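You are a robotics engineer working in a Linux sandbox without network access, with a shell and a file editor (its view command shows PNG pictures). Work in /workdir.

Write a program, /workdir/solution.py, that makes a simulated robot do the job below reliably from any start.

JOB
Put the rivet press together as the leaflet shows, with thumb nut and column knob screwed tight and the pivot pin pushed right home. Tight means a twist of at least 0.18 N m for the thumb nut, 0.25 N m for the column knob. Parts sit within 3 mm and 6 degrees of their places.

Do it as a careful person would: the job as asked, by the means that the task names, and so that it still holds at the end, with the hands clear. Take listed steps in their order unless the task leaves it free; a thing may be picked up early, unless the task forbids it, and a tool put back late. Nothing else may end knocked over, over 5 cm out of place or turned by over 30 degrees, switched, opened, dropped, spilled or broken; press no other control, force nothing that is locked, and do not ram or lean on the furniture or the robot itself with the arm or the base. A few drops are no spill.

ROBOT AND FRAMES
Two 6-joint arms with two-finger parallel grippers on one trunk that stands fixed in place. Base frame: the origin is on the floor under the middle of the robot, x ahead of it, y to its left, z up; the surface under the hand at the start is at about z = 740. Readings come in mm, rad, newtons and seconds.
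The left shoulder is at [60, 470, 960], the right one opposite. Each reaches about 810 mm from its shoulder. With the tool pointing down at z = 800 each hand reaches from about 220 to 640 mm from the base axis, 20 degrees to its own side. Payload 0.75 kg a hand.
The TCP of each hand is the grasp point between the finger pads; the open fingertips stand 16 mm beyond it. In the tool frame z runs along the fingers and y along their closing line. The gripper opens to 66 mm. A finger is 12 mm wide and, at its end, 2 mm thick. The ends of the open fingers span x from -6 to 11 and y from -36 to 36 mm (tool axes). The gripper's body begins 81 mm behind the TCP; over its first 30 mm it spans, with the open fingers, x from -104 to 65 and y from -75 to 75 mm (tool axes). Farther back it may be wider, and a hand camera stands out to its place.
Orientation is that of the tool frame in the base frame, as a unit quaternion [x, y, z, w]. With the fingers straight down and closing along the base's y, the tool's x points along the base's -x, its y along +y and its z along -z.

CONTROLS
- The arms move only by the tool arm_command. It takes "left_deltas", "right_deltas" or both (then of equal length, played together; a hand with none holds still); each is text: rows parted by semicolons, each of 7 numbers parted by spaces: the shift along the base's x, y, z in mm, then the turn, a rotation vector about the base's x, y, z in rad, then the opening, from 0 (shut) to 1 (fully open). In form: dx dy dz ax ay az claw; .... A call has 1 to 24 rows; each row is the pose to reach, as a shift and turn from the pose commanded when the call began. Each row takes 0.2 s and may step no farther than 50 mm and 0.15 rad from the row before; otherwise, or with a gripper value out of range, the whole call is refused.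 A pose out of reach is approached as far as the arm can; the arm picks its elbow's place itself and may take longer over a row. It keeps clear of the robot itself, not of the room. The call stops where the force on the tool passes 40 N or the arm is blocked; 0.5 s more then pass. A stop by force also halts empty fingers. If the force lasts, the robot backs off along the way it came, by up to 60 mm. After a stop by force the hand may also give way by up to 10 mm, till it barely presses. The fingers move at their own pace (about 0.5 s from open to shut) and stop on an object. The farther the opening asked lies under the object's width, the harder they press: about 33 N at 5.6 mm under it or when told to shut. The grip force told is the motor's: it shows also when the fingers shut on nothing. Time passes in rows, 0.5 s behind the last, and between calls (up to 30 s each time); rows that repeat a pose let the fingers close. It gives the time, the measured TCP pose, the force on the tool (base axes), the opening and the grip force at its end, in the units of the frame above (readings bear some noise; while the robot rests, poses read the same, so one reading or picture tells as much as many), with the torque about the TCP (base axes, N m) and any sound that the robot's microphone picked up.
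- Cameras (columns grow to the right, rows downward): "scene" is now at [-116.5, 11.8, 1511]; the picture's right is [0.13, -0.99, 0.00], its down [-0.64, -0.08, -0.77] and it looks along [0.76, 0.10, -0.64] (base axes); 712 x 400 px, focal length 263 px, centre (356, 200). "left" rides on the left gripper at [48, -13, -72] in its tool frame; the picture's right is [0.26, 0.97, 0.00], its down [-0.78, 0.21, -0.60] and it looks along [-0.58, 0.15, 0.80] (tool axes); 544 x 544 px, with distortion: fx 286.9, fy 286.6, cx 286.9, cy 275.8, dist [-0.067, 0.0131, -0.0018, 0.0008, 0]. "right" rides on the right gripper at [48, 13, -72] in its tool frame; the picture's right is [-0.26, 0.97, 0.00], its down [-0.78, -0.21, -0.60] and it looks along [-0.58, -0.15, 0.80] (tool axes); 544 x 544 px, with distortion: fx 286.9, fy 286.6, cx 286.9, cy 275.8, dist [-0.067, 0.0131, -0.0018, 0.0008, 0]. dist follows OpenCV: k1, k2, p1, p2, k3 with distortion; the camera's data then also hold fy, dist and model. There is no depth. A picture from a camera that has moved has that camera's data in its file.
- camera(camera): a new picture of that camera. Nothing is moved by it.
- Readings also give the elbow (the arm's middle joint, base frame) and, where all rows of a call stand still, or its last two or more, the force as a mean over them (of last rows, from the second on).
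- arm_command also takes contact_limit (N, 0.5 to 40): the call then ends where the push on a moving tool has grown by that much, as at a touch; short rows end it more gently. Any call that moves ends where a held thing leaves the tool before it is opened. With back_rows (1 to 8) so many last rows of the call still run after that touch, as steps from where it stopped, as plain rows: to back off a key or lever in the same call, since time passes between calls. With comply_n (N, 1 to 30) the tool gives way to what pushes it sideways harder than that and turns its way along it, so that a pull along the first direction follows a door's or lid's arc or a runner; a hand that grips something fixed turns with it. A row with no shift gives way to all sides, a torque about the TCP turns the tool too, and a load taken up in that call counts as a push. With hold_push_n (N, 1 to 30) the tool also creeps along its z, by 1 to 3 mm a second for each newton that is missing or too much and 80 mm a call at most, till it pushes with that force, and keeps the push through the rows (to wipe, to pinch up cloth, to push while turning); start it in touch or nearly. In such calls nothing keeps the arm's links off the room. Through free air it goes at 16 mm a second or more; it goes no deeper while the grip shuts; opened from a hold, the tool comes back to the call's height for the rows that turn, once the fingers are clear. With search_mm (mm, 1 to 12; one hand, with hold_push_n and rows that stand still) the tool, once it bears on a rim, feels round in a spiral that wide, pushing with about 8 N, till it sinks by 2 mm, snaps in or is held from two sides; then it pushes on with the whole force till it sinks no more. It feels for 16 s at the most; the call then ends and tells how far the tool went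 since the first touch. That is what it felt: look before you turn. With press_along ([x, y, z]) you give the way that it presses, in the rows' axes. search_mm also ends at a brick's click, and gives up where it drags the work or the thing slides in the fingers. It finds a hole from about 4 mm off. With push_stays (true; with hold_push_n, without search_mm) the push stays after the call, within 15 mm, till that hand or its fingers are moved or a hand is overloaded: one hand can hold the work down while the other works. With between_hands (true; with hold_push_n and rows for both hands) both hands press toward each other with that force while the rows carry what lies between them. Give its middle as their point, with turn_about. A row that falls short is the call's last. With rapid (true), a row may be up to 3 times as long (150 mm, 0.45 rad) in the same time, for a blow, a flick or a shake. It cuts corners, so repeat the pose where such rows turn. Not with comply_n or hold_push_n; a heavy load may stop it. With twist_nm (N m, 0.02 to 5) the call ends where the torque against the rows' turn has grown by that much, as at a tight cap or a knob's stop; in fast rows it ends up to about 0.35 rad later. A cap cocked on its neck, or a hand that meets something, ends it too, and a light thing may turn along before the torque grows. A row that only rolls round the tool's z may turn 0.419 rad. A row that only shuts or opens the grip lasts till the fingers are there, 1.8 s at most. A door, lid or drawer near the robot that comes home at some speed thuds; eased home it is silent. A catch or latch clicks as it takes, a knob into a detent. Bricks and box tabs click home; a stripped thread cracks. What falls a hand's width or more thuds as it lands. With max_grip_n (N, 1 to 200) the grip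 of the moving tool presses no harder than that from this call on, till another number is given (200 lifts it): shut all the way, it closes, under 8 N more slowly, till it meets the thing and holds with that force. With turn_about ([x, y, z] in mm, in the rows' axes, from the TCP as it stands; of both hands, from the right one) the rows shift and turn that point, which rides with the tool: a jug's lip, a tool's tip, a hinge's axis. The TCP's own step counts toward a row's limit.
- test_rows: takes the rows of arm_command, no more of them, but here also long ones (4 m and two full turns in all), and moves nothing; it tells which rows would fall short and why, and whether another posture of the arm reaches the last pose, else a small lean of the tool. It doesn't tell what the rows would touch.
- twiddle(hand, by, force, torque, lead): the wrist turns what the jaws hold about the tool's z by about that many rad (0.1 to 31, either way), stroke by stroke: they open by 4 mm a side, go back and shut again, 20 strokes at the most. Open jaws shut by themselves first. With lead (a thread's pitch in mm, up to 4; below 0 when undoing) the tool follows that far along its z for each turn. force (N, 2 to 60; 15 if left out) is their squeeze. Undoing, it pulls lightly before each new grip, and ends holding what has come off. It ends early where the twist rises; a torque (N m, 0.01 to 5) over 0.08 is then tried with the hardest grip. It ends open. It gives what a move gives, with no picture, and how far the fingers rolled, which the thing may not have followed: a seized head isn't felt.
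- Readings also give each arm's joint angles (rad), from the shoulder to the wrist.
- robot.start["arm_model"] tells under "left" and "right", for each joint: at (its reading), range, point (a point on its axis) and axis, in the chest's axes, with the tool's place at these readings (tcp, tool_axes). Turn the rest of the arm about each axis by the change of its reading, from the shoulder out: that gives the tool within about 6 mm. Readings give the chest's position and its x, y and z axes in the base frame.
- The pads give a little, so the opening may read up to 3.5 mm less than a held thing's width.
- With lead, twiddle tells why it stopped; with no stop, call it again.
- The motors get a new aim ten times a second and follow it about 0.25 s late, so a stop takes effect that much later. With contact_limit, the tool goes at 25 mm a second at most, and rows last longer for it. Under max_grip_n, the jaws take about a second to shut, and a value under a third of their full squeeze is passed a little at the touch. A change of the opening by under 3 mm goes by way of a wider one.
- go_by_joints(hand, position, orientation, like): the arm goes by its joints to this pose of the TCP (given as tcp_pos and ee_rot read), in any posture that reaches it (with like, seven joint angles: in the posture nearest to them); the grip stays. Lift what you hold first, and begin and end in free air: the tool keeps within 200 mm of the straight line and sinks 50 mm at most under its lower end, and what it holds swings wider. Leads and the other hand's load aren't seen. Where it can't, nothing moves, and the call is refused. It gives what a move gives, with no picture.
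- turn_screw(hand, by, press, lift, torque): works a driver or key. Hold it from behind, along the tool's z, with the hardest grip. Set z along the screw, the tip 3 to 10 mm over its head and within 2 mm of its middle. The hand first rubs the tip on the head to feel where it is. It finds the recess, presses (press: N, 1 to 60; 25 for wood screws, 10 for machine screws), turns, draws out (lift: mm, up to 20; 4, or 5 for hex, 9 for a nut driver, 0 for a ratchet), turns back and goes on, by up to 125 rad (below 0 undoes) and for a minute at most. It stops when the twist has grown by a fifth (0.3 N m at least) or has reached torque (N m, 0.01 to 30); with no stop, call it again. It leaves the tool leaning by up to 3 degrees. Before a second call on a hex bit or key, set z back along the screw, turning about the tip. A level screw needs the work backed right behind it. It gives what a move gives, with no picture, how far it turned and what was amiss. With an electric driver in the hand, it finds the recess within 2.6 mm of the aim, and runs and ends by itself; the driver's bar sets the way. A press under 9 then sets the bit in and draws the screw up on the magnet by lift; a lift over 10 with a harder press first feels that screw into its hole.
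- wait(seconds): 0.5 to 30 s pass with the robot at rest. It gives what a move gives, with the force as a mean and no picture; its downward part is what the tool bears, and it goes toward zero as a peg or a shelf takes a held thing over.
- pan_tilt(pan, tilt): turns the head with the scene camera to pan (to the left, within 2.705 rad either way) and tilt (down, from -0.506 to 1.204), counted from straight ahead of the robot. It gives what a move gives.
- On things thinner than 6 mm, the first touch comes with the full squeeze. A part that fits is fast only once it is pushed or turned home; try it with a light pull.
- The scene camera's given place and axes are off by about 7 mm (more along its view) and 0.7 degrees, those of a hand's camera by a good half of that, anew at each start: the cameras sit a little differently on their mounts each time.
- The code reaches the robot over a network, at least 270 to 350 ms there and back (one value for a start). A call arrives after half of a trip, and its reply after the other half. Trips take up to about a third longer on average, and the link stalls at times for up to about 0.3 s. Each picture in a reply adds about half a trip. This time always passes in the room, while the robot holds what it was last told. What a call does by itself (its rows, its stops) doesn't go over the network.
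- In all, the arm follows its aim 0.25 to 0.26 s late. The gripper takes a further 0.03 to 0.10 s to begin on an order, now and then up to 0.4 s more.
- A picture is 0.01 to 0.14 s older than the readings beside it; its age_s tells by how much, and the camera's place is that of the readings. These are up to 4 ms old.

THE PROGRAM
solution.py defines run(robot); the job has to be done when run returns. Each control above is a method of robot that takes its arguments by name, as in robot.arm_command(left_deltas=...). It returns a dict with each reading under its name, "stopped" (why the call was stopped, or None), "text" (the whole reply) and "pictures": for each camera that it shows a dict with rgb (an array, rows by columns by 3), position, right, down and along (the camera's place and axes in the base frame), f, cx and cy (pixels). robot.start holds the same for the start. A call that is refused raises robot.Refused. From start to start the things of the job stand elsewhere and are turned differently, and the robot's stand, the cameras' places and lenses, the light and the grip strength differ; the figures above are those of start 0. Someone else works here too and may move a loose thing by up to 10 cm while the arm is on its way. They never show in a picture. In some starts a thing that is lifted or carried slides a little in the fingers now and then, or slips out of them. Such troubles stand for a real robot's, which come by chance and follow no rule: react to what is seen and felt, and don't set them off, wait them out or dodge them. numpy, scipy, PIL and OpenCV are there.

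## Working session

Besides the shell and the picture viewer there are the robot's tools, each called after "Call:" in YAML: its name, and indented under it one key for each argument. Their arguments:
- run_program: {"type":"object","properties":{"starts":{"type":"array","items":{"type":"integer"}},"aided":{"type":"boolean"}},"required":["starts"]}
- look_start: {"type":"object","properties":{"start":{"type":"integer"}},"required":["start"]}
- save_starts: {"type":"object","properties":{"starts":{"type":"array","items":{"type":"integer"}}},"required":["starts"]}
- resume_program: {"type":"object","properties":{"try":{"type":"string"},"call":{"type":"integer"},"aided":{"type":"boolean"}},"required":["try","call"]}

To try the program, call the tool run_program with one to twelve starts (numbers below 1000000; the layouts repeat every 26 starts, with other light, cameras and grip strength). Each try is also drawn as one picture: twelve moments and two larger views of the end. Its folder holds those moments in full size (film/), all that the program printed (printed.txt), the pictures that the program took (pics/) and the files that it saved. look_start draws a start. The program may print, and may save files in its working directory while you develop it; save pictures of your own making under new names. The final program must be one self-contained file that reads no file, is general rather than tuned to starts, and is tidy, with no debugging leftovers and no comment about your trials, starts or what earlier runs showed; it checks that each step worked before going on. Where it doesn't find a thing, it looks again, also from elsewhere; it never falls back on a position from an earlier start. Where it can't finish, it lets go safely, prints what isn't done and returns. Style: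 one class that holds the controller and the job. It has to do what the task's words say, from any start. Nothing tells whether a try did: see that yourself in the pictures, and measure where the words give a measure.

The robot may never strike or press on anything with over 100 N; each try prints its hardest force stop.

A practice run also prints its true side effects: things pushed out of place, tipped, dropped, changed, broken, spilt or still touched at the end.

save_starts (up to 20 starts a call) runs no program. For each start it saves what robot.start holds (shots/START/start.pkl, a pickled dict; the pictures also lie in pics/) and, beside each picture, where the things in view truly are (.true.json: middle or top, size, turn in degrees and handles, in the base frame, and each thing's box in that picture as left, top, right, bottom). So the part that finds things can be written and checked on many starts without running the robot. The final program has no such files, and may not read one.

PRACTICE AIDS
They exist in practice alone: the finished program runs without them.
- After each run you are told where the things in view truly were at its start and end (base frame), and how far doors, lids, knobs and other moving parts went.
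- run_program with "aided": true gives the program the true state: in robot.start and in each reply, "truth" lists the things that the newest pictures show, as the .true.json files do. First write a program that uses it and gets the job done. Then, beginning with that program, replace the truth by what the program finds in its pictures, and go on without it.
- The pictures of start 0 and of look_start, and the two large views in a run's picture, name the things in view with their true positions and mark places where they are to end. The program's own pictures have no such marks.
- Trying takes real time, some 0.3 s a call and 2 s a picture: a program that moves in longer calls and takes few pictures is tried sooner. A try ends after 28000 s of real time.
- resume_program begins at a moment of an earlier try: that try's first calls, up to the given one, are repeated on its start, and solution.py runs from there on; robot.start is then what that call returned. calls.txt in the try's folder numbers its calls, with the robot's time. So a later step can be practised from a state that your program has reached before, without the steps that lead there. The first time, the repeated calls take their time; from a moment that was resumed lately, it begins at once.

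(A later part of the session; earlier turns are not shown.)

```bash
cd /workdir; cat src/a_geom.py src/b_see.py src/c_arm.py
```

```text
"""Assembles the rivet press with two soft arms, guided by the hand cameras.

Lengths are in mm and angles in rad. A pose is a 4 x 4 matrix in the base frame.
"""
import heapq
from itertools import islice
from types import SimpleNamespace as Record

import cv2
import numpy as np
from scipy.spatial import ConvexHull
from scipy.spatial.distance import cdist
from scipy.spatial.transform import Rotation

EX, EY, EZ = np.eye(3)
DEG = np.pi / 180


# ---------------------------------------------------------------- poses

def turn(vector):
    vector = np.asarray(vector, float)
    if vector.ndim == 1:
        return cv2.Rodrigues(vector)[0]
    return Rotation.from_rotvec(vector.reshape(-1, 3)).as_matrix().reshape(vector.shape + (3,))


def turn_vector(matrix):
    return Rotation.from_matrix(matrix).as_rotvec()


def pose(position=(0, 0, 0), axes=np.eye(3)):
    """One pose, or a stack of them if position or axes are stacked."""
    position, axes = np.asarray(position, float), np.asarray(axes, float)
    T = np.zeros(np.broadcast_shapes(position.shape[:-1], axes.shape[:-2]) + (4, 4))
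    T[..., :3, :3], T[..., :3, 3], T[..., 3, 3] = axes, position, 1
    return T


def spun(axis, angles):
    """Poses turned about an axis through the origin."""
    return pose(axes=turn(np.multiply.outer(angles, axis)))


def inverse(T):
    axes = np.swapaxes(T[..., :3, :3], -1, -2)
    return pose(-(axes @ T[..., :3, 3:])[..., 0], axes)


def apply(T, points):
    points = np.asarray(points, float)
    origin = T[..., None, :3, 3] if points.ndim > 1 else T[..., :3, 3]
    return points @ np.swapaxes(T[..., :3, :3], -1, -2) + origin


def shifted(T, shift):
    return pose(T[..., :3, 3] + shift, T[..., :3, :3])


def nudged(T, step):
    """T shifted by step[:3] and turned about its own origin by step[3:], both in base axes."""
    return pose(T[:3, 3] + step[..., :3], turn(step[..., 3:]) @ T[:3, :3])


def difference(A, B):
    """The step that nudges B onto A."""
    return np.r_[A[:3, 3] - B[:3, 3], turn_vector(A[:3, :3] @ B[:3, :3].T)]


def between(A, B, count):
    """Poses on the straight way from A to B, without A."""
    return nudged(A, np.outer(np.arange(1, count + 1) / count, difference(B, A)))


def lever_arm(offset):
    """Maps the nudge of a body to that of a frame which is fixed to it at the offset."""
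    A = np.eye(6)
    A[:3, 3:] = cross(np.eye(3), offset).T
    return A


def unit(v):
    v = np.asarray(v, float)
    return v / np.maximum(np.linalg.norm(v, axis=-1, keepdims=True), 1e-12)


def norm(v):
    return float(np.linalg.norm(v))


def cross(a, b):
    return a[..., [1, 2, 0]] * b[..., [2, 0, 1]] - a[..., [2, 0, 1]] * b[..., [1, 2, 0]]


def angle_between(a, b):
    return float(np.arccos(np.clip(unit(a) @ unit(b), -1, 1)))


def aligning(a, b):
    """The least rotation that takes direction a to direction b."""
    axis = cross(unit(a), unit(b))
    if norm(axis) < 1e-9:
        axis = cross(unit(a), EX if abs(unit(a)[0]) < 0.9 else EY)
    return turn(unit(axis) * angle_between(a, b))


# ---------------------------------------------------------------- shapes

def box(xs, ys, zs, paint=None, bevel=0.0):
    """A block between the given bounds; without paint it is a hole."""
    low, high = np.array([xs, ys, zs], float).T
    return Record(round=False, T=pose((low + high) / 2), half=(high - low) / 2, paint=paint, bevel=bevel)


def rod(start, end, diameter, paint=None, bevel=0.0):
    """A cylinder between two points; without paint it is a bore."""
    start, end = np.array(start, float), np.array(end, float)
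    half = np.array([diameter, diameter, norm(end - start)]) / 2
    return Record(round=True, T=pose((start + end) / 2, aligning(EZ, end - start)), half=half, paint=paint,
                  bevel=bevel)


def post(x, y, zs, diameter, paint=None, bevel=0.0):
    return rod((x, y, zs[0]), (x, y, zs[1]), diameter, paint, bevel)


def piece_distance(piece, points):
    """Signed distance of points from one piece."""
    d = np.abs((points - piece.T[:3, 3]) @ piece.T[:3, :3])
    if piece.round:
        d = np.stack([np.hypot(d[:, 0], d[:, 1]) - piece.half[0], d[:, 2] - piece.half[2]], 1)
    else:
        d = d - piece.half
    return np.sqrt((np.maximum(d, 0) ** 2).sum(1)) + np.minimum(d.max(1), 0)


def filled(pieces, points):
    solid = np.any([piece_distance(p, points) < 0 for p in pieces if p.paint], 0)
    for p in pieces:
        if not p.paint:
            solid &= piece_distance(p, points) > 0
    return solid


def piece_edges(piece, step):
    """Rows of (point, normal of one face, normal of the other) along the edges of a piece."""
    rows = []
    if piece.round:
        a = np.linspace(0, 2 * np.pi, max(14, int(2 * np.pi * piece.half[0] / step)), endpoint=False)
        out = np.stack([np.cos(a), np.sin(a), 0 * a], 1)
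        for up in (EZ, -EZ):
            rows.append(np.stack([(out + up) * piece.half, out, up + 0 * out], 1))
    else:
        for k in range(3):
            n = max(2, int(2 * piece.half[k] / step))
            along = np.outer((np.arange(n) + 0.5) / n * 2 - 1, np.eye(3)[k])
            for one in np.outer((1, -1), np.eye(3)[k - 1]):
                for other in np.outer((1, -1), np.eye(3)[k - 2]):
                    rows.append(np.stack([(along + one + other) * piece.half, one + 0 * along,
                                          other + 0 * along], 1))
    rows = np.vstack(rows) @ piece.T[:3, :3].T
    rows[:, 0] += piece.T[:3, 3]
    return rows


def piece_skin(piece, step=8.0):
    """Points spread over the surface of a piece."""
    x, y, z = (np.linspace(-1, 1, int(2 * h / step) + 2) for h in piece.half)
    if piece.round:
        a = np.linspace(0, 2 * np.pi, 12, endpoint=False)
        points = np.array([(np.cos(t), np.sin(t), h) for t in a for h in z])
    else:
        points = np.stack(np.meshgrid(x, y, z), -1).reshape(-1, 3)
        points = points[np.abs(points).max(1) == 1]
    return apply(piece.T, points * piece.half)


def shape(step, *pieces):
    """A body made of pieces, with points every step mm along its true edges."""
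    rows = [piece_edges(p, min(step, 0.5 * p.half.max())) for p in pieces]
    owner = np.concatenate([np.full(len(r), i) for i, r in enumerate(rows)])
    point, one, other = np.vstack(rows).transpose(1, 0, 2)
    around = sum(filled(pieces, point + 0.2 * (a * one + b * other)).astype(int) for a in (1, -1) for b in (1, -1))
    keep = around % 2 == 1
    bevel = np.array([p.bevel for p in pieces])[owner] * (around == 1)
    low, high = point.min(0), point.max(0)
    return Record(pieces=pieces, step=step, point=point[keep], one=one[keep], other=other[keep],
                  bevel=bevel[keep], owner=owner[keep], convex=around[keep] == 1, bounds=box(*zip(low, high)),
                  middle=(low + high) / 2, radius=norm(high - low) / 2,
                  skin=np.vstack([piece_skin(p) for p in pieces if p.paint]))


def body_distance(body, T, points, within):
    """Distance of points from the body at T; beyond `within` it is only a lower bound."""
    local = (points - T[:3, 3]) @ T[:3, :3]
    distance = piece_distance(body.bounds, local)
    near = distance < within
    if near.any():
        distance[near] = np.min([piece_distance(p, local[near]) for p in body.pieces if p.paint], 0)
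    return distance


def solid(corners):
    """A convex solid: its corners and the planes of its faces."""
    hull = ConvexHull(corners)
    return Record(corners=hull.points[hull.vertices], faces=hull.points[hull.simplices],
                  planes=np.unique(hull.equations.round(4), axis=0))


def solid_distance(body, points):
    return (points @ body.planes[:, :3].T + body.planes[:, 3]).max(1)


def behind_solid(body, eye, points, margin):
    """Which points a convex solid, grown by the margin, hides from the eye."""
    start = body.planes[:, :3] @ eye + body.planes[:, 3] - margin
    rate = (points - eye) @ body.planes[:, :3].T
    crossing = -start / np.where(np.abs(rate) < 1e-9, 1e-9, rate)
    enter = np.where(rate < 0, crossing, 0).max(1)
    return enter < np.where(rate < 0, 1, crossing).min(1).clip(max=1)


def ray_span(piece, eye, rays):
    """Where rays from eye enter and leave a piece, in units of their length."""
    o = (eye - piece.T[:3, 3]) @ piece.T[:3, :3]
    d = rays @ piece.T[:3, :3]
    d = np.where(np.abs(d) < 1e-9, 1e-9, d)
    a, b = (-piece.half - o) / d, (piece.half - o) / d
    near, far = np.minimum(a, b), np.maximum(a, b)
    if not piece.round:
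        return near.max(1), far.min(1)
    flat = d[:, 0] ** 2 + d[:, 1] ** 2
    mid = -(d[:, :2] @ o[:2]) / flat
    square = mid ** 2 - (o[:2] @ o[:2] - piece.half[0] ** 2) / flat
    root = np.where(square > 0, np.sqrt(np.abs(square)), -1.0)
    return np.maximum(near[:, 2], mid - root), np.minimum(far[:, 2], mid + root)


def first_hit(body, eye, rays):
    """How far along each ray the body is met (inf if not), and which piece is met."""
    holes = [ray_span(p, eye, rays) for p in body.pieces if not p.paint]
    depth, owner = np.full(len(rays), np.inf), np.full(len(rays), -1)
    for i, p in enumerate(body.pieces):
        if p.paint:
            near, far = ray_span(p, eye, rays)
            for a, b in holes:
                near = np.where((a <= near + 1e-4) & (b > near), b, near)
            hit = (near < far - 1e-4) & (near > 0) & (near < depth)
            depth[hit], owner[hit] = near[hit], i
    return depth, owner


def outline(body, eye):
    """Edge points of a body that an eye in its frame sees: points, tangents, outward normals, pieces, rim flags."""
    view = unit(eye - body.point)
    a, b = (view * body.one).sum(1), (view * body.other).sum(1)
    rim = (a * b < 0) & body.convex
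    out = unit(np.where(rim[:, None], np.abs(b)[:, None] * body.one + np.abs(a)[:, None] * body.other,
                        body.one + body.other))
    keep = ~body.convex | (np.maximum(a, b) > 0)
    points = body.point + body.bevel[:, None] * (out - body.one - body.other)
    rows = [(body.point[keep], points[keep], cross(body.one, body.other)[keep], out[keep], body.owner[keep],
             rim[keep])]
    for i, p in enumerate(body.pieces):
        o = (eye - p.T[:3, 3]) @ p.T[:3, :3]
        if p.round and p.paint and np.hypot(o[0], o[1]) > p.half[0]:
            n = max(3, int(2 * p.half[2] / min(body.step, 2.5)))
            along = np.outer(((np.arange(n) + 0.5) / n * 2 - 1) * (p.half[2] - p.bevel), EZ)
            for side in (1, -1):
                a = np.arctan2(o[1], o[0]) + side * np.arccos(p.half[0] / np.hypot(o[0], o[1]))
                out = np.array([np.cos(a), np.sin(a), 0])
                points = apply(p.T, along + p.half[0] * out)
                rows.append((points, points, np.tile(p.T[:3, 2], (n, 1)), np.tile(p.T[:3, :3] @ out, (n, 1)),
                             np.full(n, i), np.ones(n, bool)))
    sharp, *columns = [np.concatenate(c) for c in zip(*rows)]
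    rays = sharp - eye
    seen = first_hit(body, eye, rays)[0] > 1 - 2.0 / np.linalg.norm(rays, axis=1)
    return [c[seen] for c in columns]
from a_geom import *


# ---------------------------------------------------------------- pictures

def develop(picture):
    """Undistorts a picture and prepares its colours and edges for measuring."""
    K = np.array([[picture["f"], 0, picture["cx"]], [0, picture.get("fy", picture["f"]), picture["cy"]], [0, 0, 1.0]])
    rgb = np.ascontiguousarray(picture["rgb"])
    if "dist" in picture:
        maps = cv2.initUndistortRectifyMap(K, np.array(picture["dist"], float), None, K, rgb.shape[1::-1],
                                           cv2.CV_32FC1)
        rgb = cv2.remap(rgb, *maps, cv2.INTER_CUBIC, borderMode=cv2.BORDER_REPLICATE)
    smooth = cv2.GaussianBlur(rgb.astype(np.float32), (0, 0), 0.7)
    light = cv2.GaussianBlur(smooth.mean(2), (0, 0), 5.0)[..., None] + 40
    gx, gy = (cv2.Scharr(smooth, -1, *order, scale=1 / 32) / np.sqrt(light * 140) * 140 for order in ((1, 0), (0, 1)))
    tensor = np.dstack([(gx * gx).sum(2), (gx * gy).sum(2), (gy * gy).sum(2)])
    U, _, V = np.linalg.svd(np.stack([picture["right"], picture["down"], picture["along"]], 1))
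    told = pose(picture["position"], U @ V)
    return Record(rgb=rgb, smooth=smooth, tensor=tensor, f=np.diag(K)[:2].copy(), centre=K[:2, 2].copy(), told=told,
                  T=told, clear=np.ones(rgb.shape[:2], bool), maps={}, screens=[])


def project(view, points):
    local = (points - view.T[:3, 3]) @ view.T[:3, :3]
    return local[..., :2] / np.maximum(local[..., 2:], 1) * view.f + view.centre, local[..., 2]


def rays_of(view, pixels):
    flat = (np.asarray(pixels, float) - view.centre) / view.f
    return np.concatenate([flat, np.ones_like(flat[..., :1])], -1) @ view.T[:3, :3].T


def in_sight(view, pixels, depth):
    height, width = view.clear.shape
    u, v = np.rint(pixels[..., 0]).astype(int), np.rint(pixels[..., 1]).astype(int)
    inside = (u > 2) & (u < width - 3) & (v > 2) & (v < height - 3) & (depth > 20)
    return inside & view.clear[np.clip(v, 0, height - 1), np.clip(u, 0, width - 1)]


def sample(image, pixels):
    return cv2.remap(image, pixels.astype(np.float32), None, cv2.INTER_LINEAR, borderMode=cv2.BORDER_REPLICATE)


def crosswise(tensor, nx, ny):
    """Strength of the edges whose normal is (nx, ny)."""
    across = tensor[..., 0] * nx * nx + 2 * tensor[..., 1] * nx * ny + tensor[..., 2] * ny * ny
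    along = tensor[..., 0] + tensor[..., 2] - across
    return np.sqrt(np.maximum(across - 2 * along, 0))


def trace(view, points, tangents):
    """Pixels of edge points, the edge normals there, and how far each moves along that normal per mm."""
    pixels, depth = project(view, points)
    step = project(view, points + 0.1 * tangents)[0] - pixels
    normal = unit(np.stack([step[:, 1], -step[:, 0]], 1))
    scaled = normal * view.f
    slope = np.c_[scaled, -((pixels - view.centre) * normal).sum(1)] / np.maximum(depth, 1)[:, None]
    return pixels, depth, normal, slope @ view.T[:3, :3].T


def edge_offsets(view, pixels, normal, spread):
    """How far along its normal the picture's edge lies from each pixel, and how much that can be trusted."""
    reach = np.ceil(2.5 * spread + 1)
    s = np.arange(-reach, reach + 0.1, 0.5 if spread < 2 else 1.0)
    side = np.stack([normal[:, 1], -normal[:, 0]], 1)[:, None]
    line = pixels[:, None] + s[None, :, None] * normal[:, None]
    tensor = (sample(view.tensor, line + side) + sample(view.tensor, line) + sample(view.tensor, line - side)) / 3
    g = crosswise(tensor, normal[:, :1], normal[:, 1:])
    before, here, after = g[:, :-2], g[:, 1:-1], g[:, 2:]
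    peak = (here >= before) & (here > after)
    where = s[1:-1] + (s[1] - s[0]) * 0.5 * (after - before) / np.maximum(2 * here - before - after, 1e-6) * peak
    weight = peak * here ** 2 / (here ** 2 + 36) * np.exp(-0.5 * (where / spread) ** 2)
    total = weight.sum(1)
    return (weight * where).sum(1) / np.maximum(total, 1e-9), np.minimum(total, 1)


def edge_maps(view, blur):
    """For each of 12 edge directions, how near an edge of that direction each pixel is (0 to 1)."""
    if blur not in view.maps:
        maps = []
        size = 2 * int(blur) + 1
        for a in np.arange(12) * np.pi / 12:
            g = crosswise(view.tensor, np.float32(np.cos(a)), np.float32(np.sin(a))) ** 2
            g = g / (g + 36) * view.clear
            if size > 1:
                g = cv2.dilate(g, cv2.getStructuringElement(cv2.MORPH_ELLIPSE, (size, size)))
            maps.append((255 * cv2.GaussianBlur(g, (0, 0), 0.5 + 0.5 * blur)).astype(np.uint8))
        view.maps[blur] = np.array(maps)
    return view.maps[blur]


def direction_bins(normal):
    return np.rint(np.arctan2(normal[:, 1], normal[:, 0]) / np.pi * 12).astype(int) % 12


def hidden_by(body, T, eye, points, slack=1.5):
    """Which points the body at T hides from the eye."""
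    rays = points - eye
    length = np.linalg.norm(rays, axis=1)
    to_body = apply(T, body.middle) - eye
    along = rays @ to_body / length
    near = (to_body @ to_body - along ** 2 < body.radius ** 2) & (along - body.radius < length)
    hidden = np.zeros(len(points), bool)
    if near.any():
        depth = first_hit(body, apply(inverse(T), eye), rays[near] @ T[:3, :3])[0]
        hidden[near] = depth < 1 - slack / length[near]
    return hidden


def in_the_open(eye, points, others, screens):
    """Which points no (body, pose) of others and no (solid, pose) of screens hides from the eye."""
    free = np.ones(len(points), bool)
    for body, T in others:
        if free.any():
            free[free] = ~hidden_by(body, T, eye, points[free])
    for screen, T in screens:
        if free.any():
            back = inverse(T)
            free[free] = ~behind_solid(screen, apply(back, eye), apply(back, points[free]), 1.5)
    return free


def visible_edges(view, body, T, others=()):
    """The body's edge points (in its own frame) that the view shows, given other (body, pose) pairs."""
    eye = view.T[:3, 3]
    points, tangents, out, owner, rim = outline(body, apply(inverse(T), eye))
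    world = apply(T, points)
    keep = in_sight(view, *project(view, world))
    keep[keep] = in_the_open(eye, world[keep], others, view.screens)
    return Record(points=points[keep], tangents=tangents[keep], out=out[keep], owner=owner[keep], rim=rim[keep],
                  weight=np.where(rim[keep], 1.0, 0.6), share=keep.mean() if len(keep) else 0.0)


def edge_scores(view, edges, poses, blur):
    """How well edge points match the picture if their body stands at each of several like poses."""
    pick = np.linspace(0, len(edges.points) - 1, min(len(edges.points), 120)).astype(int)
    T = poses[0]
    bins = direction_bins(trace(view, apply(T, edges.points[pick]), edges.tangents[pick] @ T[:3, :3].T)[2])
    pixels = np.rint(project(view, apply(poses, edges.points[pick]))[0]).astype(int)
    height, width = view.clear.shape
    values = edge_maps(view, blur)[bins, pixels[..., 1].clip(0, height - 1), pixels[..., 0].clip(0, width - 1)]
    return values @ edges.weight[pick] / 255


def pixel_doubt(view, edges, T, cov):
    """How many pixels the edges may lie off, if the body's pose has this covariance."""
    points = apply(T, edges.points)
    slope = trace(view, points, edges.tangents @ T[:3, :3].T)[3]
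    J = np.c_[slope, cross(points - T[:3, 3], slope)]
    return float(np.sqrt(((J @ cov) * J).sum(1).mean()))


def hunt(sights, T, cov, doubt):
    """The nudge of T, drawn from cov, that lays the edges of (view, edges) pairs best on the pictures."""
    random = np.random.default_rng(0)
    root = np.linalg.cholesky(cov + 1e-12 * np.eye(6))
    best, scale = np.zeros((1, 6)), 1.3
    while doubt * scale > 1:
        draws = np.vstack([best, best[random.integers(len(best), size=1500)] + scale * random.normal(size=(1500, 6))])
        blur = min((1, 2, 4, 8), key=lambda b: abs(b - doubt * scale / 4))
        poses = nudged(T, draws @ root.T)
        score = sum(edge_scores(view, edges, poses, blur) for view, edges in sights)
        score /= sum(min(len(edges.points), 120) for _, edges in sights)
        best = draws[np.argsort(0.002 * (draws ** 2).sum(1) - score)[:25]]
        scale *= 0.4
    return root @ best[0]


def fit_pose(views, body, start, cov, others=()):
    """The pose of a body, near start by cov, that fits the edges in the views; None if they hardly show it."""
    def sights_at(T):
        sights = [(view, visible_edges(view, body, T, others)) for view in views]
        return [(view, edges) for view, edges in sights if len(edges.points) > 10]

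    T, sights = start, sights_at(start)
    if not sights:
        return None
    doubt = max(pixel_doubt(view, edges, T, cov) for view, edges in sights)
    if doubt > 1.2:
        T = nudged(T, hunt(sights, T, cov, doubt))
    prior = np.linalg.inv(cov)
    for spread in (3, 2, 2, 1.4, 1.4, 1, 1)[0 if doubt > 8 else 1:]:
        A, b = prior.copy(), prior @ difference(start, T)
        found = expected = 0.0
        sights = sights_at(T)
        for view, edges in sights:
            points = apply(T, edges.points)
            pixels, depth, normal, slope = trace(view, points, edges.tangents @ T[:3, :3].T)
            offset, trust = edge_offsets(view, pixels, normal, spread)
            J = np.c_[slope, cross(points - T[:3, 3], slope)]
            blur = (0.6 * spread) ** 2 + (0.25 * view.f[0] / depth) ** 2
            weight = trust * edges.weight / blur * min(0.7, 50 / len(points))
            A += J.T @ (J * weight[:, None])
            b += J.T @ (weight * offset)
            found += trust @ edges.weight
            expected += edges.weight.sum()
        if not sights:
            return None
        T = nudged(T, np.linalg.solve(A, b))
    step = difference(T, start)
    return Record(T=T, step=step, cov=np.linalg.inv(A), match=found / expected, amount=expected, doubt=doubt,
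                  surprise=float(np.sqrt(step @ prior @ step)), share=max(edges.share for _, edges in sights))
from b_see import *


# ---------------------------------------------------------------- arms

SHOULDER = np.array([60.0, 470.0, 960.0])
UPPER_ARM, FOREARM, TOOL_LENGTH = np.array([60.0, 0.0, 300.0]), 300.0, 199.7
FLANGE = np.array([[0, 0, 1], [0, 1, 0], [-1, 0, 0.0]])
# The joints are the waist, shoulder, elbow, forearm roll, wrist pitch and wrist roll, kept off their stops.
JOINTS_LOW = np.array([-2.0, -1.2, 0.44, -2.2, 0.3, -2.9])
JOINTS_HIGH = np.array([2.0, 1.15, 2.7, 2.2, 2.05, 2.9])
JOINT_STIFFNESS = np.array([150.0, 300.0, 300.0, 150.0, 170.0, 100.0])  # N m / rad
JOINT_FRICTION = np.array([3.0, 19.0, 9.0, 3.0, 4.5, 4.0]) / 1000  # how far a joint trails its aim
JOINT_SAG = np.array([0.0, -18.0, -6.0, 0.0, -3.0, 0.0]) / 1000  # how far its aim has to lead it against its weight
DOWN = np.diag([-1.0, 1.0, -1.0])


def links(shoulder, q):
    """The tool's pose at these joint angles, and a point and the direction of each joint's axis."""
    waist = turn(EZ * q[0])
    elbow = shoulder + waist @ turn(EY * q[1]) @ UPPER_ARM
    forearm = waist @ turn(EY * (q[1] + q[2] - np.pi / 2))
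    wrist = elbow + FOREARM * forearm[:, 0]
    pitched = forearm @ turn(EX * q[3]) @ turn(EY * q[4])
    return Record(tool=pose(wrist + TOOL_LENGTH * pitched[:, 0], pitched @ turn(EX * q[5]) @ FLANGE),
                  points=np.array([shoulder, shoulder, elbow, wrist, wrist, wrist]),
                  axes=np.array([EZ, waist[:, 1], waist[:, 1], forearm[:, 0], pitched[:, 1], pitched[:, 0]]))


def joint_angles(shoulder, T):
    """Joint angles for one tool pose or a stack; out of reach the elbow comes out stretched."""
    x, y, z = np.moveaxis(T[..., :3, 3] - TOOL_LENGTH * T[..., :3, 2] - shoulder, -1, 0)
    upper, crank = norm(UPPER_ARM), np.arctan2(UPPER_ARM[0], UPPER_ARM[2])
    waist = np.arctan2(y, x)
    bend = np.arccos(np.clip((x * x + y * y + z * z - upper ** 2 - FOREARM ** 2) / (2 * upper * FOREARM), -1, 1))
    lean = np.arctan2(np.hypot(x, y), z) - np.arctan2(FOREARM * np.sin(bend), upper + FOREARM * np.cos(bend))
    M = (spun(EY, np.pi / 2 - lean - bend) @ spun(EZ, -waist) @ T)[..., :3, :3] @ FLANGE.T
    return np.stack([waist, lean - crank, bend + crank, np.arctan2(M[..., 1, 0], -M[..., 2, 0]),
                     np.arccos(np.clip(M[..., 0, 0], -1, 1)), np.arctan2(M[..., 0, 1], M[..., 0, 2])], -1)


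def strain(q):
    """How awkward a posture is: 0 at ease, growing toward the limits, inf beyond them."""
    margin = np.minimum(q - JOINTS_LOW, JOINTS_HIGH - q)
    cost = (np.maximum(1 - margin / 0.35, 0) ** 2).sum(-1) + 0.15 * q[..., 3] ** 2 + 0.03 * q[..., 5] ** 2
    return np.where(margin.min(-1) > 0, cost, np.inf)


def leverage(arm, point):
    """How a point of the tool moves and turns with each joint (6 x 6)."""
    return np.c_[cross(arm.axes, point - arm.points), arm.axes].T


# ---------------------------------------------------------------- hands

FULL_GAP = 66.0
PAD = np.array([2.7, 0.0, 12.0])  # where the fingers pinch, in the tool frame
LEFT_CAMERA = pose((48.2, -12.75, -71.9), turn(turn_vector([[0.2557, -0.776, -0.5768], [0.9668, 0.2052, 0.1528],
                                                            [0, -0.5966, 0.8025]])))
RIGHT_CAMERA = np.diag([1, -1, 1, 1.0]) @ LEFT_CAMERA @ np.diag([-1, 1, 1, 1.0])
# A finger's straight edges and its solids, with the jaws shut; the other finger is its mirror image.
FINGER_LINES = np.array([[(7.5, 0.0, 16.8), (-2.1, 0.0, 16.5)], [(-2.2, 0.0, 15.8), (-26.1, 6.6, -50.6)],
                         [(7.6, 1.8, 17.8), (17.6, 23.1, -31.8)], [(1.6, 1.9, -0.8), (-17.4, 7.0, -54.0)]])
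FINGER = [solid(corners) for corners in (
    [(7.6, 0, 16.5), (-2.2, 0, 16.5), (7.6, 1.6, 16.5), (-2.2, 1.6, 16.5), (-27.5, 7, -50), (-25.5, 7, -57),
     (17.5, 6, -36), (16.5, 25, -32), (17.5, 8, -58)],
    [(17.5, 6, -36), (16.5, 25, -32), (26.5, 6, -47), (28.5, 7, -53), (24.5, 7, -59), (24.5, 28, -45),
     (26.5, 28, -52), (22.5, 28, -58)],
    [(19.5, 7, -56), (-19.5, 7, -56), (19.5, 7, -80), (-19.5, 7, -80), (19.5, 28, -56), (19.5, 28, -80)])]
# The rail, the camera, the housing on the back of the hand and the wrist.
PALM = [solid([(x, y, z) for x in xs for y in ys for z in zs]) for xs, ys, zs in (
    ((-23, 23), (-76, 76), (-100, -70)), ((23, 65), (-26, 26), (-105, -69)), ((-105, -23), (-25, 25), (-140, -84)),
    ((-40, 40), (-42, 42), (-225, -100)))]


def skin_of(solids):
    """Points on the solids of a hand, closest together toward the fingertips."""
    weights = np.array([(i, j, 32 - i - j) for i in range(33) for j in range(33 - i)]) / 32
    points = np.vstack([s.corners for s in solids] + [weights @ face for s in solids for face in s.faces])
    cell = np.select([points[:, 2] > -4, points[:, 2] > -40, points[:, 2] > -68], [3.0, 6.0, 10.0], 15.0)
    first = np.unique(np.c_[np.floor(points / cell[:, None]), cell], axis=0, return_index=True)[1]
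    return points[first]


FINGER_SKIN, PALM_SKIN = skin_of(FINGER), skin_of(PALM)


def finger_frames(gap):
    return [pose(EY * side * gap / 2, np.diag([1, side, 1])) for side in (1, -1)]


def hand_skin(gap):
    """Points on the hand (tool frame), and the extra berth that each needs for its distance from the pads."""
    points = np.vstack([apply(T, FINGER_SKIN) for T in finger_frames(gap)] + [PALM_SKIN])
    return points, 0.05 * np.maximum(PAD[2] - 10 - points[:, 2], 0)


def hand_solids(tool, gap):
    return [(s, tool @ T) for T in finger_frames(gap) for s in FINGER] + [(s, tool) for s in PALM]


def mask_fingers(view, tool, gap):
    covered = np.zeros(view.clear.shape, np.uint8)
    for part, T in hand_solids(tool, gap)[:2 * len(FINGER)]:
        pixels = np.clip(project(view, apply(T, part.corners))[0], -3000, 3000)
        cv2.fillConvexPoly(covered, cv2.convexHull(np.rint(pixels).astype(np.int32)), 1)
    view.clear = cv2.dilate(covered, np.ones((9, 9), np.uint8)) == 0


def camera_mount(view, nominal, gap):
    """Where a camera really sits on its hand, from the edges of the fingers in its picture."""
    along = np.linspace(0.06, 0.94, 30)[:, None]
    lines = [apply(T, a + (b - a) * along[::4 if norm(b - a) < 20 else 1])
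             for a, b in FINGER_LINES for T in finger_frames(gap)]
    points = np.vstack(lines)
    tangents = np.vstack([np.tile(unit(line[-1] - line[0]), (len(line), 1)) for line in lines])
    prior = np.diag([1 / 2.5 ** 2] * 3 + [1 / 0.005 ** 2] * 3)
    view.T = nominal
    for spread in np.repeat([12, 8, 5, 3, 2, 1, 1, 0.7], 2):
        pixels, depth, normal, slope = trace(view, points, tangents)
        offset, trust = edge_offsets(view, pixels, normal, spread)
        weight = 0.3 * trust * in_sight(view, pixels, depth) / spread ** 2
        J = -np.c_[slope, cross(points - view.T[:3, 3], slope)]
        view.T = nudged(view.T, np.linalg.solve(prior + J.T @ (J * weight[:, None]),
                                                prior @ difference(nominal, view.T) + J.T @ (weight * offset)))
    return view.T
```

```bash
cd /workdir; cat src/d_parts.py src/e_state.py
```

```text
from c_arm import *


# ---------------------------------------------------------------- the press

TABLE = 740.0
BOARD = 8.8
PLATFORM = shape(200, box((-200, 190), (-650, 650), (TABLE, 840), "black"))

BODIES = {
    "foot": shape(5, box((-60, 60), (-90, 90), (0, 22), "teal", 2), box((-11, 11), (44, 66), (22, 116), "steel", 1),
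                  post(0, 55, (116, 130), 7.8, "steel", 1), post(0, -50, (22, 40), 32, "teal", 0.3),
                  post(0, -50, (22, 40), 12.4), post(-42, -5, (22, 35), 6, "steel", 1),
                  post(42, -5, (22, 40), 5.8, "steel", 1)),
    "die board": shape(8, box((-125, 125), (-100, 100), (0, BOARD), "board", 0.5),
                       box((35, 65), (-80, -50), (BOARD, 20), "wood"),
                       box((-80, -40), (-69, -56), (BOARD, 17), "wood"),
                       post(50, 0, (BOARD, 17), 5, "wood"), post(50, 60, (BOARD, 17), 7, "wood")),
    "ram board": shape(8, box((-125, 125), (-100, 100), (0, BOARD), "board", 0.5),
                       box((-28, 8), (42, 78), (BOARD, 39), "wood"), post(-10, 0, (BOARD, 17), 14, "wood", 1),
                       box((62.5, 67.5), (59, 82.5), (BOARD, 16.5), "wood"),
                       box((82.5, 87.5), (59, 82.5), (BOARD, 16.5), "wood"),
                       box((68, 82), (18, 32), (BOARD, 17), "wood"), box((2, 14), (-69, -61), (BOARD, 16.5), "wood"),
                       box((-37, -31), (-74, -56), (BOARD, 26), "wood"),
                       box((-15, -9), (-74, -56), (BOARD, 26), "wood")),
    "die": shape(2, post(0, 0, (0, 14), 11.6, "brass", 0.5), post(0, 0, (14, 28), 22, "brass", 0.7)),
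    "guide": shape(3, box((-53, 53), (-8, 14), (0, 8), "orange"), box((-22, 22), (-14, -8), (0, 32), "orange", 0.5),
                   post(-42, 3, (0, 8), 7), post(42, 3, (0, 8), 7)),
    "thumb nut": shape(2, post(0, 0, (0, 24), 14, "steel"), post(0, 0, (24, 36), 26.5, "steel")),
    "spacer": shape(3, box((-18, 18), (-18, 18), (0, 64), "steel"), box((-11.4, 11.4), (-11.4, 11.4), (0, 64))),
    "head": shape(4, box((-18, 18), (-73, 73), (0, 32), "teal"), box((-11.4, 11.4), (41.1, 63.9), (0, 32)),
                  box((-16, -7.8), (-31.7, 1.1), (32, 87.3), "teal"), box((7.8, 16), (-31.7, 1.1), (32, 87.3), "teal"),
                  box((-7.8, 7.8), (-31.7, 1.1), (32, 68.3), "teal"), box((-7.8, 7.8), (-28.2, -2.4), (63, 68.3)),
                  post(0, -52.5, (32, 35), 30.7, "teal"), post(0, -52.5, (32, 35), 24.7),
                  post(0, -52.5, (0, 32), 14.6), rod((-16, -15.3, 75.3), (16, -15.3, 75.3), 9)),
    "knob": shape(2.5, post(0, 0, (0, 14), 29.6, "black"), post(0, 0, (14, 30), 37.3, "black")),
    "spring": shape(2, post(0, 0, (0.5, 26), 21, "steel", 1), post(0, 0, (0.5, 26), 17)),
    "ram": shape(2.5, post(0, 0, (0, 9), 10.5, "brass"), post(0, 0, (9, 78), 13.8, "steel", 0.5),
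                 post(0, 0, (78, 90), 24.5, "black", 1)),
    "lever": shape(3, box((-6.9, 6.9), (59, 83), (0, 24), "black"), box((-6.8, 6.8), (14.4, 59), (8.2, 24), "black"),
                   rod((0, 15.4, 20), (0, -25.5, 40), 9.4, "steel"), rod((0, -25, 40), (0, -77.5, 67), 17.8, "red"),
                   rod((-6.9, 71, 12), (6.9, 71, 12), 9)),
    "pin": shape(2, post(0, 0, (0, 38), 7.8, "steel", 1), post(0, 0, (38, 54), 17.4, "brass")),
}

# Turns that leave a part as it is.
UNIQUE = pose()[None]
ROUND = spun(EZ, np.arange(24) * np.pi / 12)


def reversible(turns, height):
    return np.vstack([turns, turns @ pose(height * EZ, turn(EX * np.pi))])


def leaning(*degrees):
    """The upward direction, in its own frame, of a round part whose axis leans that much."""
    return [turn(EY * angle * DEG) @ EZ for angle in degrees]


def part(on, seat, depth, pinches, twins, rests, lead=(0, 0, 0), way=EZ, twist=None):
    """A part's seat on another, how deep it goes in from `way`, where it is pinched and how it can rest.

    A pinch is (point, closing axis, width, cost); a rest is the part's own direction that points up.
    """
    return Record(on=on, seat=seat, depth=depth, pinches=pinches, twins=twins, rests=rests, lead=lead, way=way,
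                  twist=twist)


# The parts in the order of the leaflet.
PARTS = {
    "die": part("foot", pose((0, -50, 26)), 14, [((0, 0, 22.5), EX, 22, 0), ((0, 0, 5), EX, 11.6, 1)], ROUND,
                leaning(0, 90, 180)),
    "guide": part("foot", pose((0, -8, 22)), 18,
                  [((0, -11, 22), EY, 6, 0), ((0, -11, 22), EX, 44, 0.4), ((0, -11, 7), EX, 44, 1.5)],
                  UNIQUE, [EZ, EY, -EY], lead=(42, 3, 0)),
    "thumb nut": part("foot", pose((42, -5, 30)), 10, [((0, 0, 31), EX, 26.5, 0), ((0, 0, 12), EX, 14, 1)], ROUND,
                      leaning(0, 75, 90, 180), twist=0.18),
    "spacer": part("foot", pose((0, 55, 22)), 108, [((0, 0, 48), EX, 36, 0), ((0, 0, 34), EX, 36, 0.2)],
                   reversible(ROUND[::6], 64), [EZ, EX]),
    "head": part("foot", pose((0, 2.5, 86)), 44, [((0, -7, 52), EX, 32, 0), ((0, -15.3, 48), EY, 32.8, 1)],
                 UNIQUE, [EZ, EX, -EX], lead=(0, 52.5, 0)),
    "knob": part("foot", pose((0, 55, 118)), 12, [((0, 0, 22), EX, 37.3, 0)], ROUND, leaning(0, 75, 90, 180),
                 twist=0.25),
    "spring": part("head", pose((0, -52.5, 32)), 3, [((0, 0, 17), EX, 21, 0)], reversible(ROUND, 26.5), leaning(0, 90)),
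    "ram": part("head", pose((0, -52.5, -19)), 78, [((0, 0, 85), EX, 24.5, 0), ((0, 0, 62), EX, 13.8, 0.5)],
                ROUND, leaning(0, 86, 180)),
    "lever": part("head", pose((0, -86.3, 63.3)), 24, [((0, 30, 18), EX, 13.6, 0)], UNIQUE, [EZ, EX, -EX],
                  lead=(0, 71, 0)),
    "pin": part("head", pose((-22, -15.3, 75.3), turn(EY * np.pi / 2)), 38, [((0, 0, 47), EX, 17.4, 0)], ROUND,
                leaning(90, 83, 180), way=EX),
}
SPARE = 14.0  # how much wider than a part the fingers are opened around it
RUN_UP = 40.0  # how far the hand stands back before it takes a part


def resting(body, up, yaws=0.0):
    """Poses of a body that rests on z = 0 with its middle over the origin and `up` pointing up."""
    T = pose(axes=aligning(up, EZ))
    return spun(EZ, yaws) @ shifted(T, -np.r_[apply(T, body.middle)[:2], apply(T, body.point)[:, 2].min()])


def grips_of(body, pinches):
    """The tool poses, in a body's frame, in which the hand can come, pinch it and touch it nowhere else."""
    rows = []
    for point, axis, width, cost in pinches:
        shut, wide = hand_skin(width)[0], hand_skin(width + SPARE)[0]
        swept = np.vstack([wide - back * EZ for back in np.linspace(0, RUN_UP, 6)])
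        for side in (1, -1):
            first = np.array([cross(side * axis, -EZ), side * axis, -EZ]).T
            for pitch in np.arange(-180, 180, 10) * DEG:
                T = pose(point, first @ turn(EY * pitch)) @ pose(-PAD)
                if (body_distance(body, pose(), apply(T, shut), 3).min() > -0.6
                        and body_distance(body, pose(), apply(T, swept), 5).min() > 3):
                    rows.append((T, width, cost, abs(pitch) < 1e-6))
    return Record(**dict(zip(("T", "width", "cost", "axial"), map(np.array, zip(*rows)))))
from d_parts import *


# ---------------------------------------------------------------- the job

# What a hand's readings may be off by: joint zeros, tool and shoulder places, stray (which changes as the arm
# moves) and the camera's mount.
HAND_DOUBT = np.r_[np.array([1.3, 0.8, 0.9, 4.5, 2.0, 2.5]) * DEG, [3.0, 2.0, 6.0], [2.0] * 3,
                   [0.7] * 3, [0.3 * DEG] * 3, [0.3] * 3, [0.15 * DEG] * 3]
STRAY = np.arange(12, 18)
GRIP_DOUBT = np.array([0.8, 0.8, 0.8, 1.5 * DEG, 3 * DEG, 1.5 * DEG])  # how a part may shift about the pads


class Setback(Exception):
    """A step that did not work out."""


class RivetPressJob:
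    """Drives both arms, keeps track of hands and parts with a Kalman filter, and does the assembly."""

    def __init__(self, robot):
        self.robot = robot
        self.hands = []
        for side, name, nominal in ((1, "left", LEFT_CAMERA), (-1, "right", RIGHT_CAMERA)):
            mount = camera_mount(develop(robot.start["pictures"][name]), nominal, robot.start[name + "_finger_gap"])
            self.hands.append(Record(
                name=name, side=side, shoulder=SHOULDER * (1, side, 1), mount=mount, error=np.zeros(24),
                slots=24 * len(self.hands) + np.arange(24), read=None, aim=None, opening=FULL_GAP, load=None,
                sag=JOINT_SAG.copy(), friction=JOINT_FRICTION.copy(), going=np.zeros(6)))
        self.things = {name: Record(name=name, body=body, T=None, holder=None, slots=48 + 6 * i + np.arange(6))
                       for i, (name, body) in enumerate(BODIES.items())}
        self.grips = {name: grips_of(BODIES[name], part.pinches) for name, part in PARTS.items()}
        self.cov = np.diag(np.r_[HAND_DOUBT, HAND_DOUBT, np.ones(6 * len(BODIES))] ** 2)
        self.note(robot.start)

    # ------------------------------------------------------------ where hands and things are

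    def other(self, hand):
        return self.hands[hand is self.hands[0]]

    def note(self, reply):
        """Takes in the readings of a reply."""
        for hand in self.hands:
            read = pose(reply[hand.name + "_tcp_pos"], Rotation.from_quat(reply[hand.name + "_ee_rot"]).as_matrix())
            if hand.read is not None:
                moved = difference(read, hand.read)
                kept = np.exp(-max(norm(moved[:3]) + 150 * norm(moved[3:]) - 0.6, 0) / 200)
                stray = hand.slots[STRAY]
                hand.error[STRAY] *= kept
                self.cov[stray] *= kept
                self.cov[:, stray] *= kept
                self.cov[stray, stray] += (1 - kept ** 2) * HAND_DOUBT[STRAY] ** 2
            hand.read, hand.q = read, joint_angles(hand.shoulder, read)
            hand.gap = reply[hand.name + "_finger_gap"]
            hand.force = np.array(reply.get(hand.name + "_mean force", reply[hand.name + "_ft_force"]))
        return reply

    def tool(self, hand, q=None, error=None):
        """Where the tool truly is at the given joint readings (by default the present ones)."""
        q, error = hand.q if q is None else q, hand.error if error is None else error
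        return nudged(links(hand.shoulder + error[9:12], q + error[:6]).tool @ pose(error[6:9]), error[STRAY])

    def camera(self, hand, error=None):
        error = hand.error if error is None else error
        return self.tool(hand, error=error) @ nudged(hand.mount, error[18:])

    def posture(self, hand, T):
        """The joint readings at which the tool truly is at T (one pose or a stack)."""
        stray = hand.error[STRAY]
        T = pose(T[..., :3, 3] - stray[:3], turn(-stray[3:]) @ T[..., :3, :3]) @ pose(-hand.error[6:9])
        return joint_angles(hand.shoulder + hand.error[9:12], T) - hand.error[:6]

    def place(self, thing):
        """A thing's pose in the base frame; that of a held thing is kept in the tool frame."""
        return self.tool(thing.holder) @ thing.T if thing.holder else thing.T

    def believe(self, thing, T, cov, holder=None):
        """Starts afresh with a thing at the base frame pose T."""
        back = inverse(self.tool(holder)) if holder else np.eye(4)
        axes = np.kron(np.eye(2), back[:3, :3])
        thing.T, thing.holder = back @ T, holder
        self.cov[thing.slots] = self.cov[:, thing.slots] = 0
        self.cov[np.ix_(thing.slots, thing.slots)] = axes @ cov @ axes.T

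    def standing(self, *without):
        """(body, pose) of each thing whose place is known."""
        return [(t.body, self.place(t)) for t in self.things.values()
                if t.T is not None and not any(t is w for w in without)]

    def sensitivity(self, hand, frame):
        """How frame(hand, error=...) is nudged by each entry of the filter's state."""
        J, T = np.zeros((6, len(self.cov))), frame(hand)
        for slot, step in zip(hand.slots, 1e-4 * np.eye(24)):
            J[:, slot] = difference(frame(hand, error=hand.error + step), T) / 1e-4
        return J

    def correct(self, change):
        for hand in self.hands:
            hand.error += change[hand.slots]
        for thing in self.things.values():
            if thing.T is not None:
                thing.T = nudged(thing.T, change[thing.slots])

    def snap(self, hand):
        """A new picture from a hand's camera."""
        view = develop(self.robot.camera(camera=hand.name)["pictures"][hand.name])
        view.hand, view.T, view.fits = hand, self.camera(hand), {}
        mask_fingers(view, self.tool(hand), hand.gap)
        return view

    def measure(self, view, thing):
        """Corrects hands and things by what the picture shows of one thing; tells whether it was seen."""
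        hand, mate = view.hand, self.other(view.hand)
        for last in (False, True):
            view.T, T = self.camera(hand), self.place(thing)
            view.screens = hand_solids(self.tool(mate), mate.gap)
            H = -lever_arm(T[:3, 3] - view.T[:3, 3]) @ self.sensitivity(hand, self.camera)
            if thing.holder:
                tool = self.tool(thing.holder)
                H += lever_arm(T[:3, 3] - tool[:3, 3]) @ self.sensitivity(thing.holder, self.tool)
            H[:, thing.slots] = np.kron(np.eye(2), tool[:3, :3] if thing.holder else np.eye(3))
            doubt = H @ self.cov @ H.T
            fit = view.fits[thing.name] = fit_pose([view], thing.body, T, doubt, self.standing(thing))
            if fit is None or fit.match < 0.35 or fit.share < 0.15 or fit.surprise > 6:
                return False
            gain = self.cov @ H.T @ np.linalg.inv(doubt)
            self.correct(gain @ fit.step)
            if last or norm(fit.step[:3]) < 8:
                self.cov -= gain @ (doubt - fit.cov) @ gain.T
                self.cov = (self.cov + self.cov.T) / 2
                view.T = self.camera(hand)
                return True

    def look(self, hand):
        """Takes a picture and measures every known thing in it, the largest first."""
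        view = self.snap(hand)
        sizes = {}
        for thing in self.things.values():
            if thing.T is not None:
                T = self.place(thing)
                distance = norm(apply(T, thing.body.middle) - view.T[:3, 3])
                share = in_sight(view, *project(view, apply(T, thing.body.point))).mean()
                if share > 0.15 and distance < 450:
                    sizes[thing.name] = share * thing.body.radius / distance
        view.seen = {name for name in sorted(sizes, key=sizes.get, reverse=True)
                     if self.measure(view, self.things[name])}
        view.maps = {}
        return view
```

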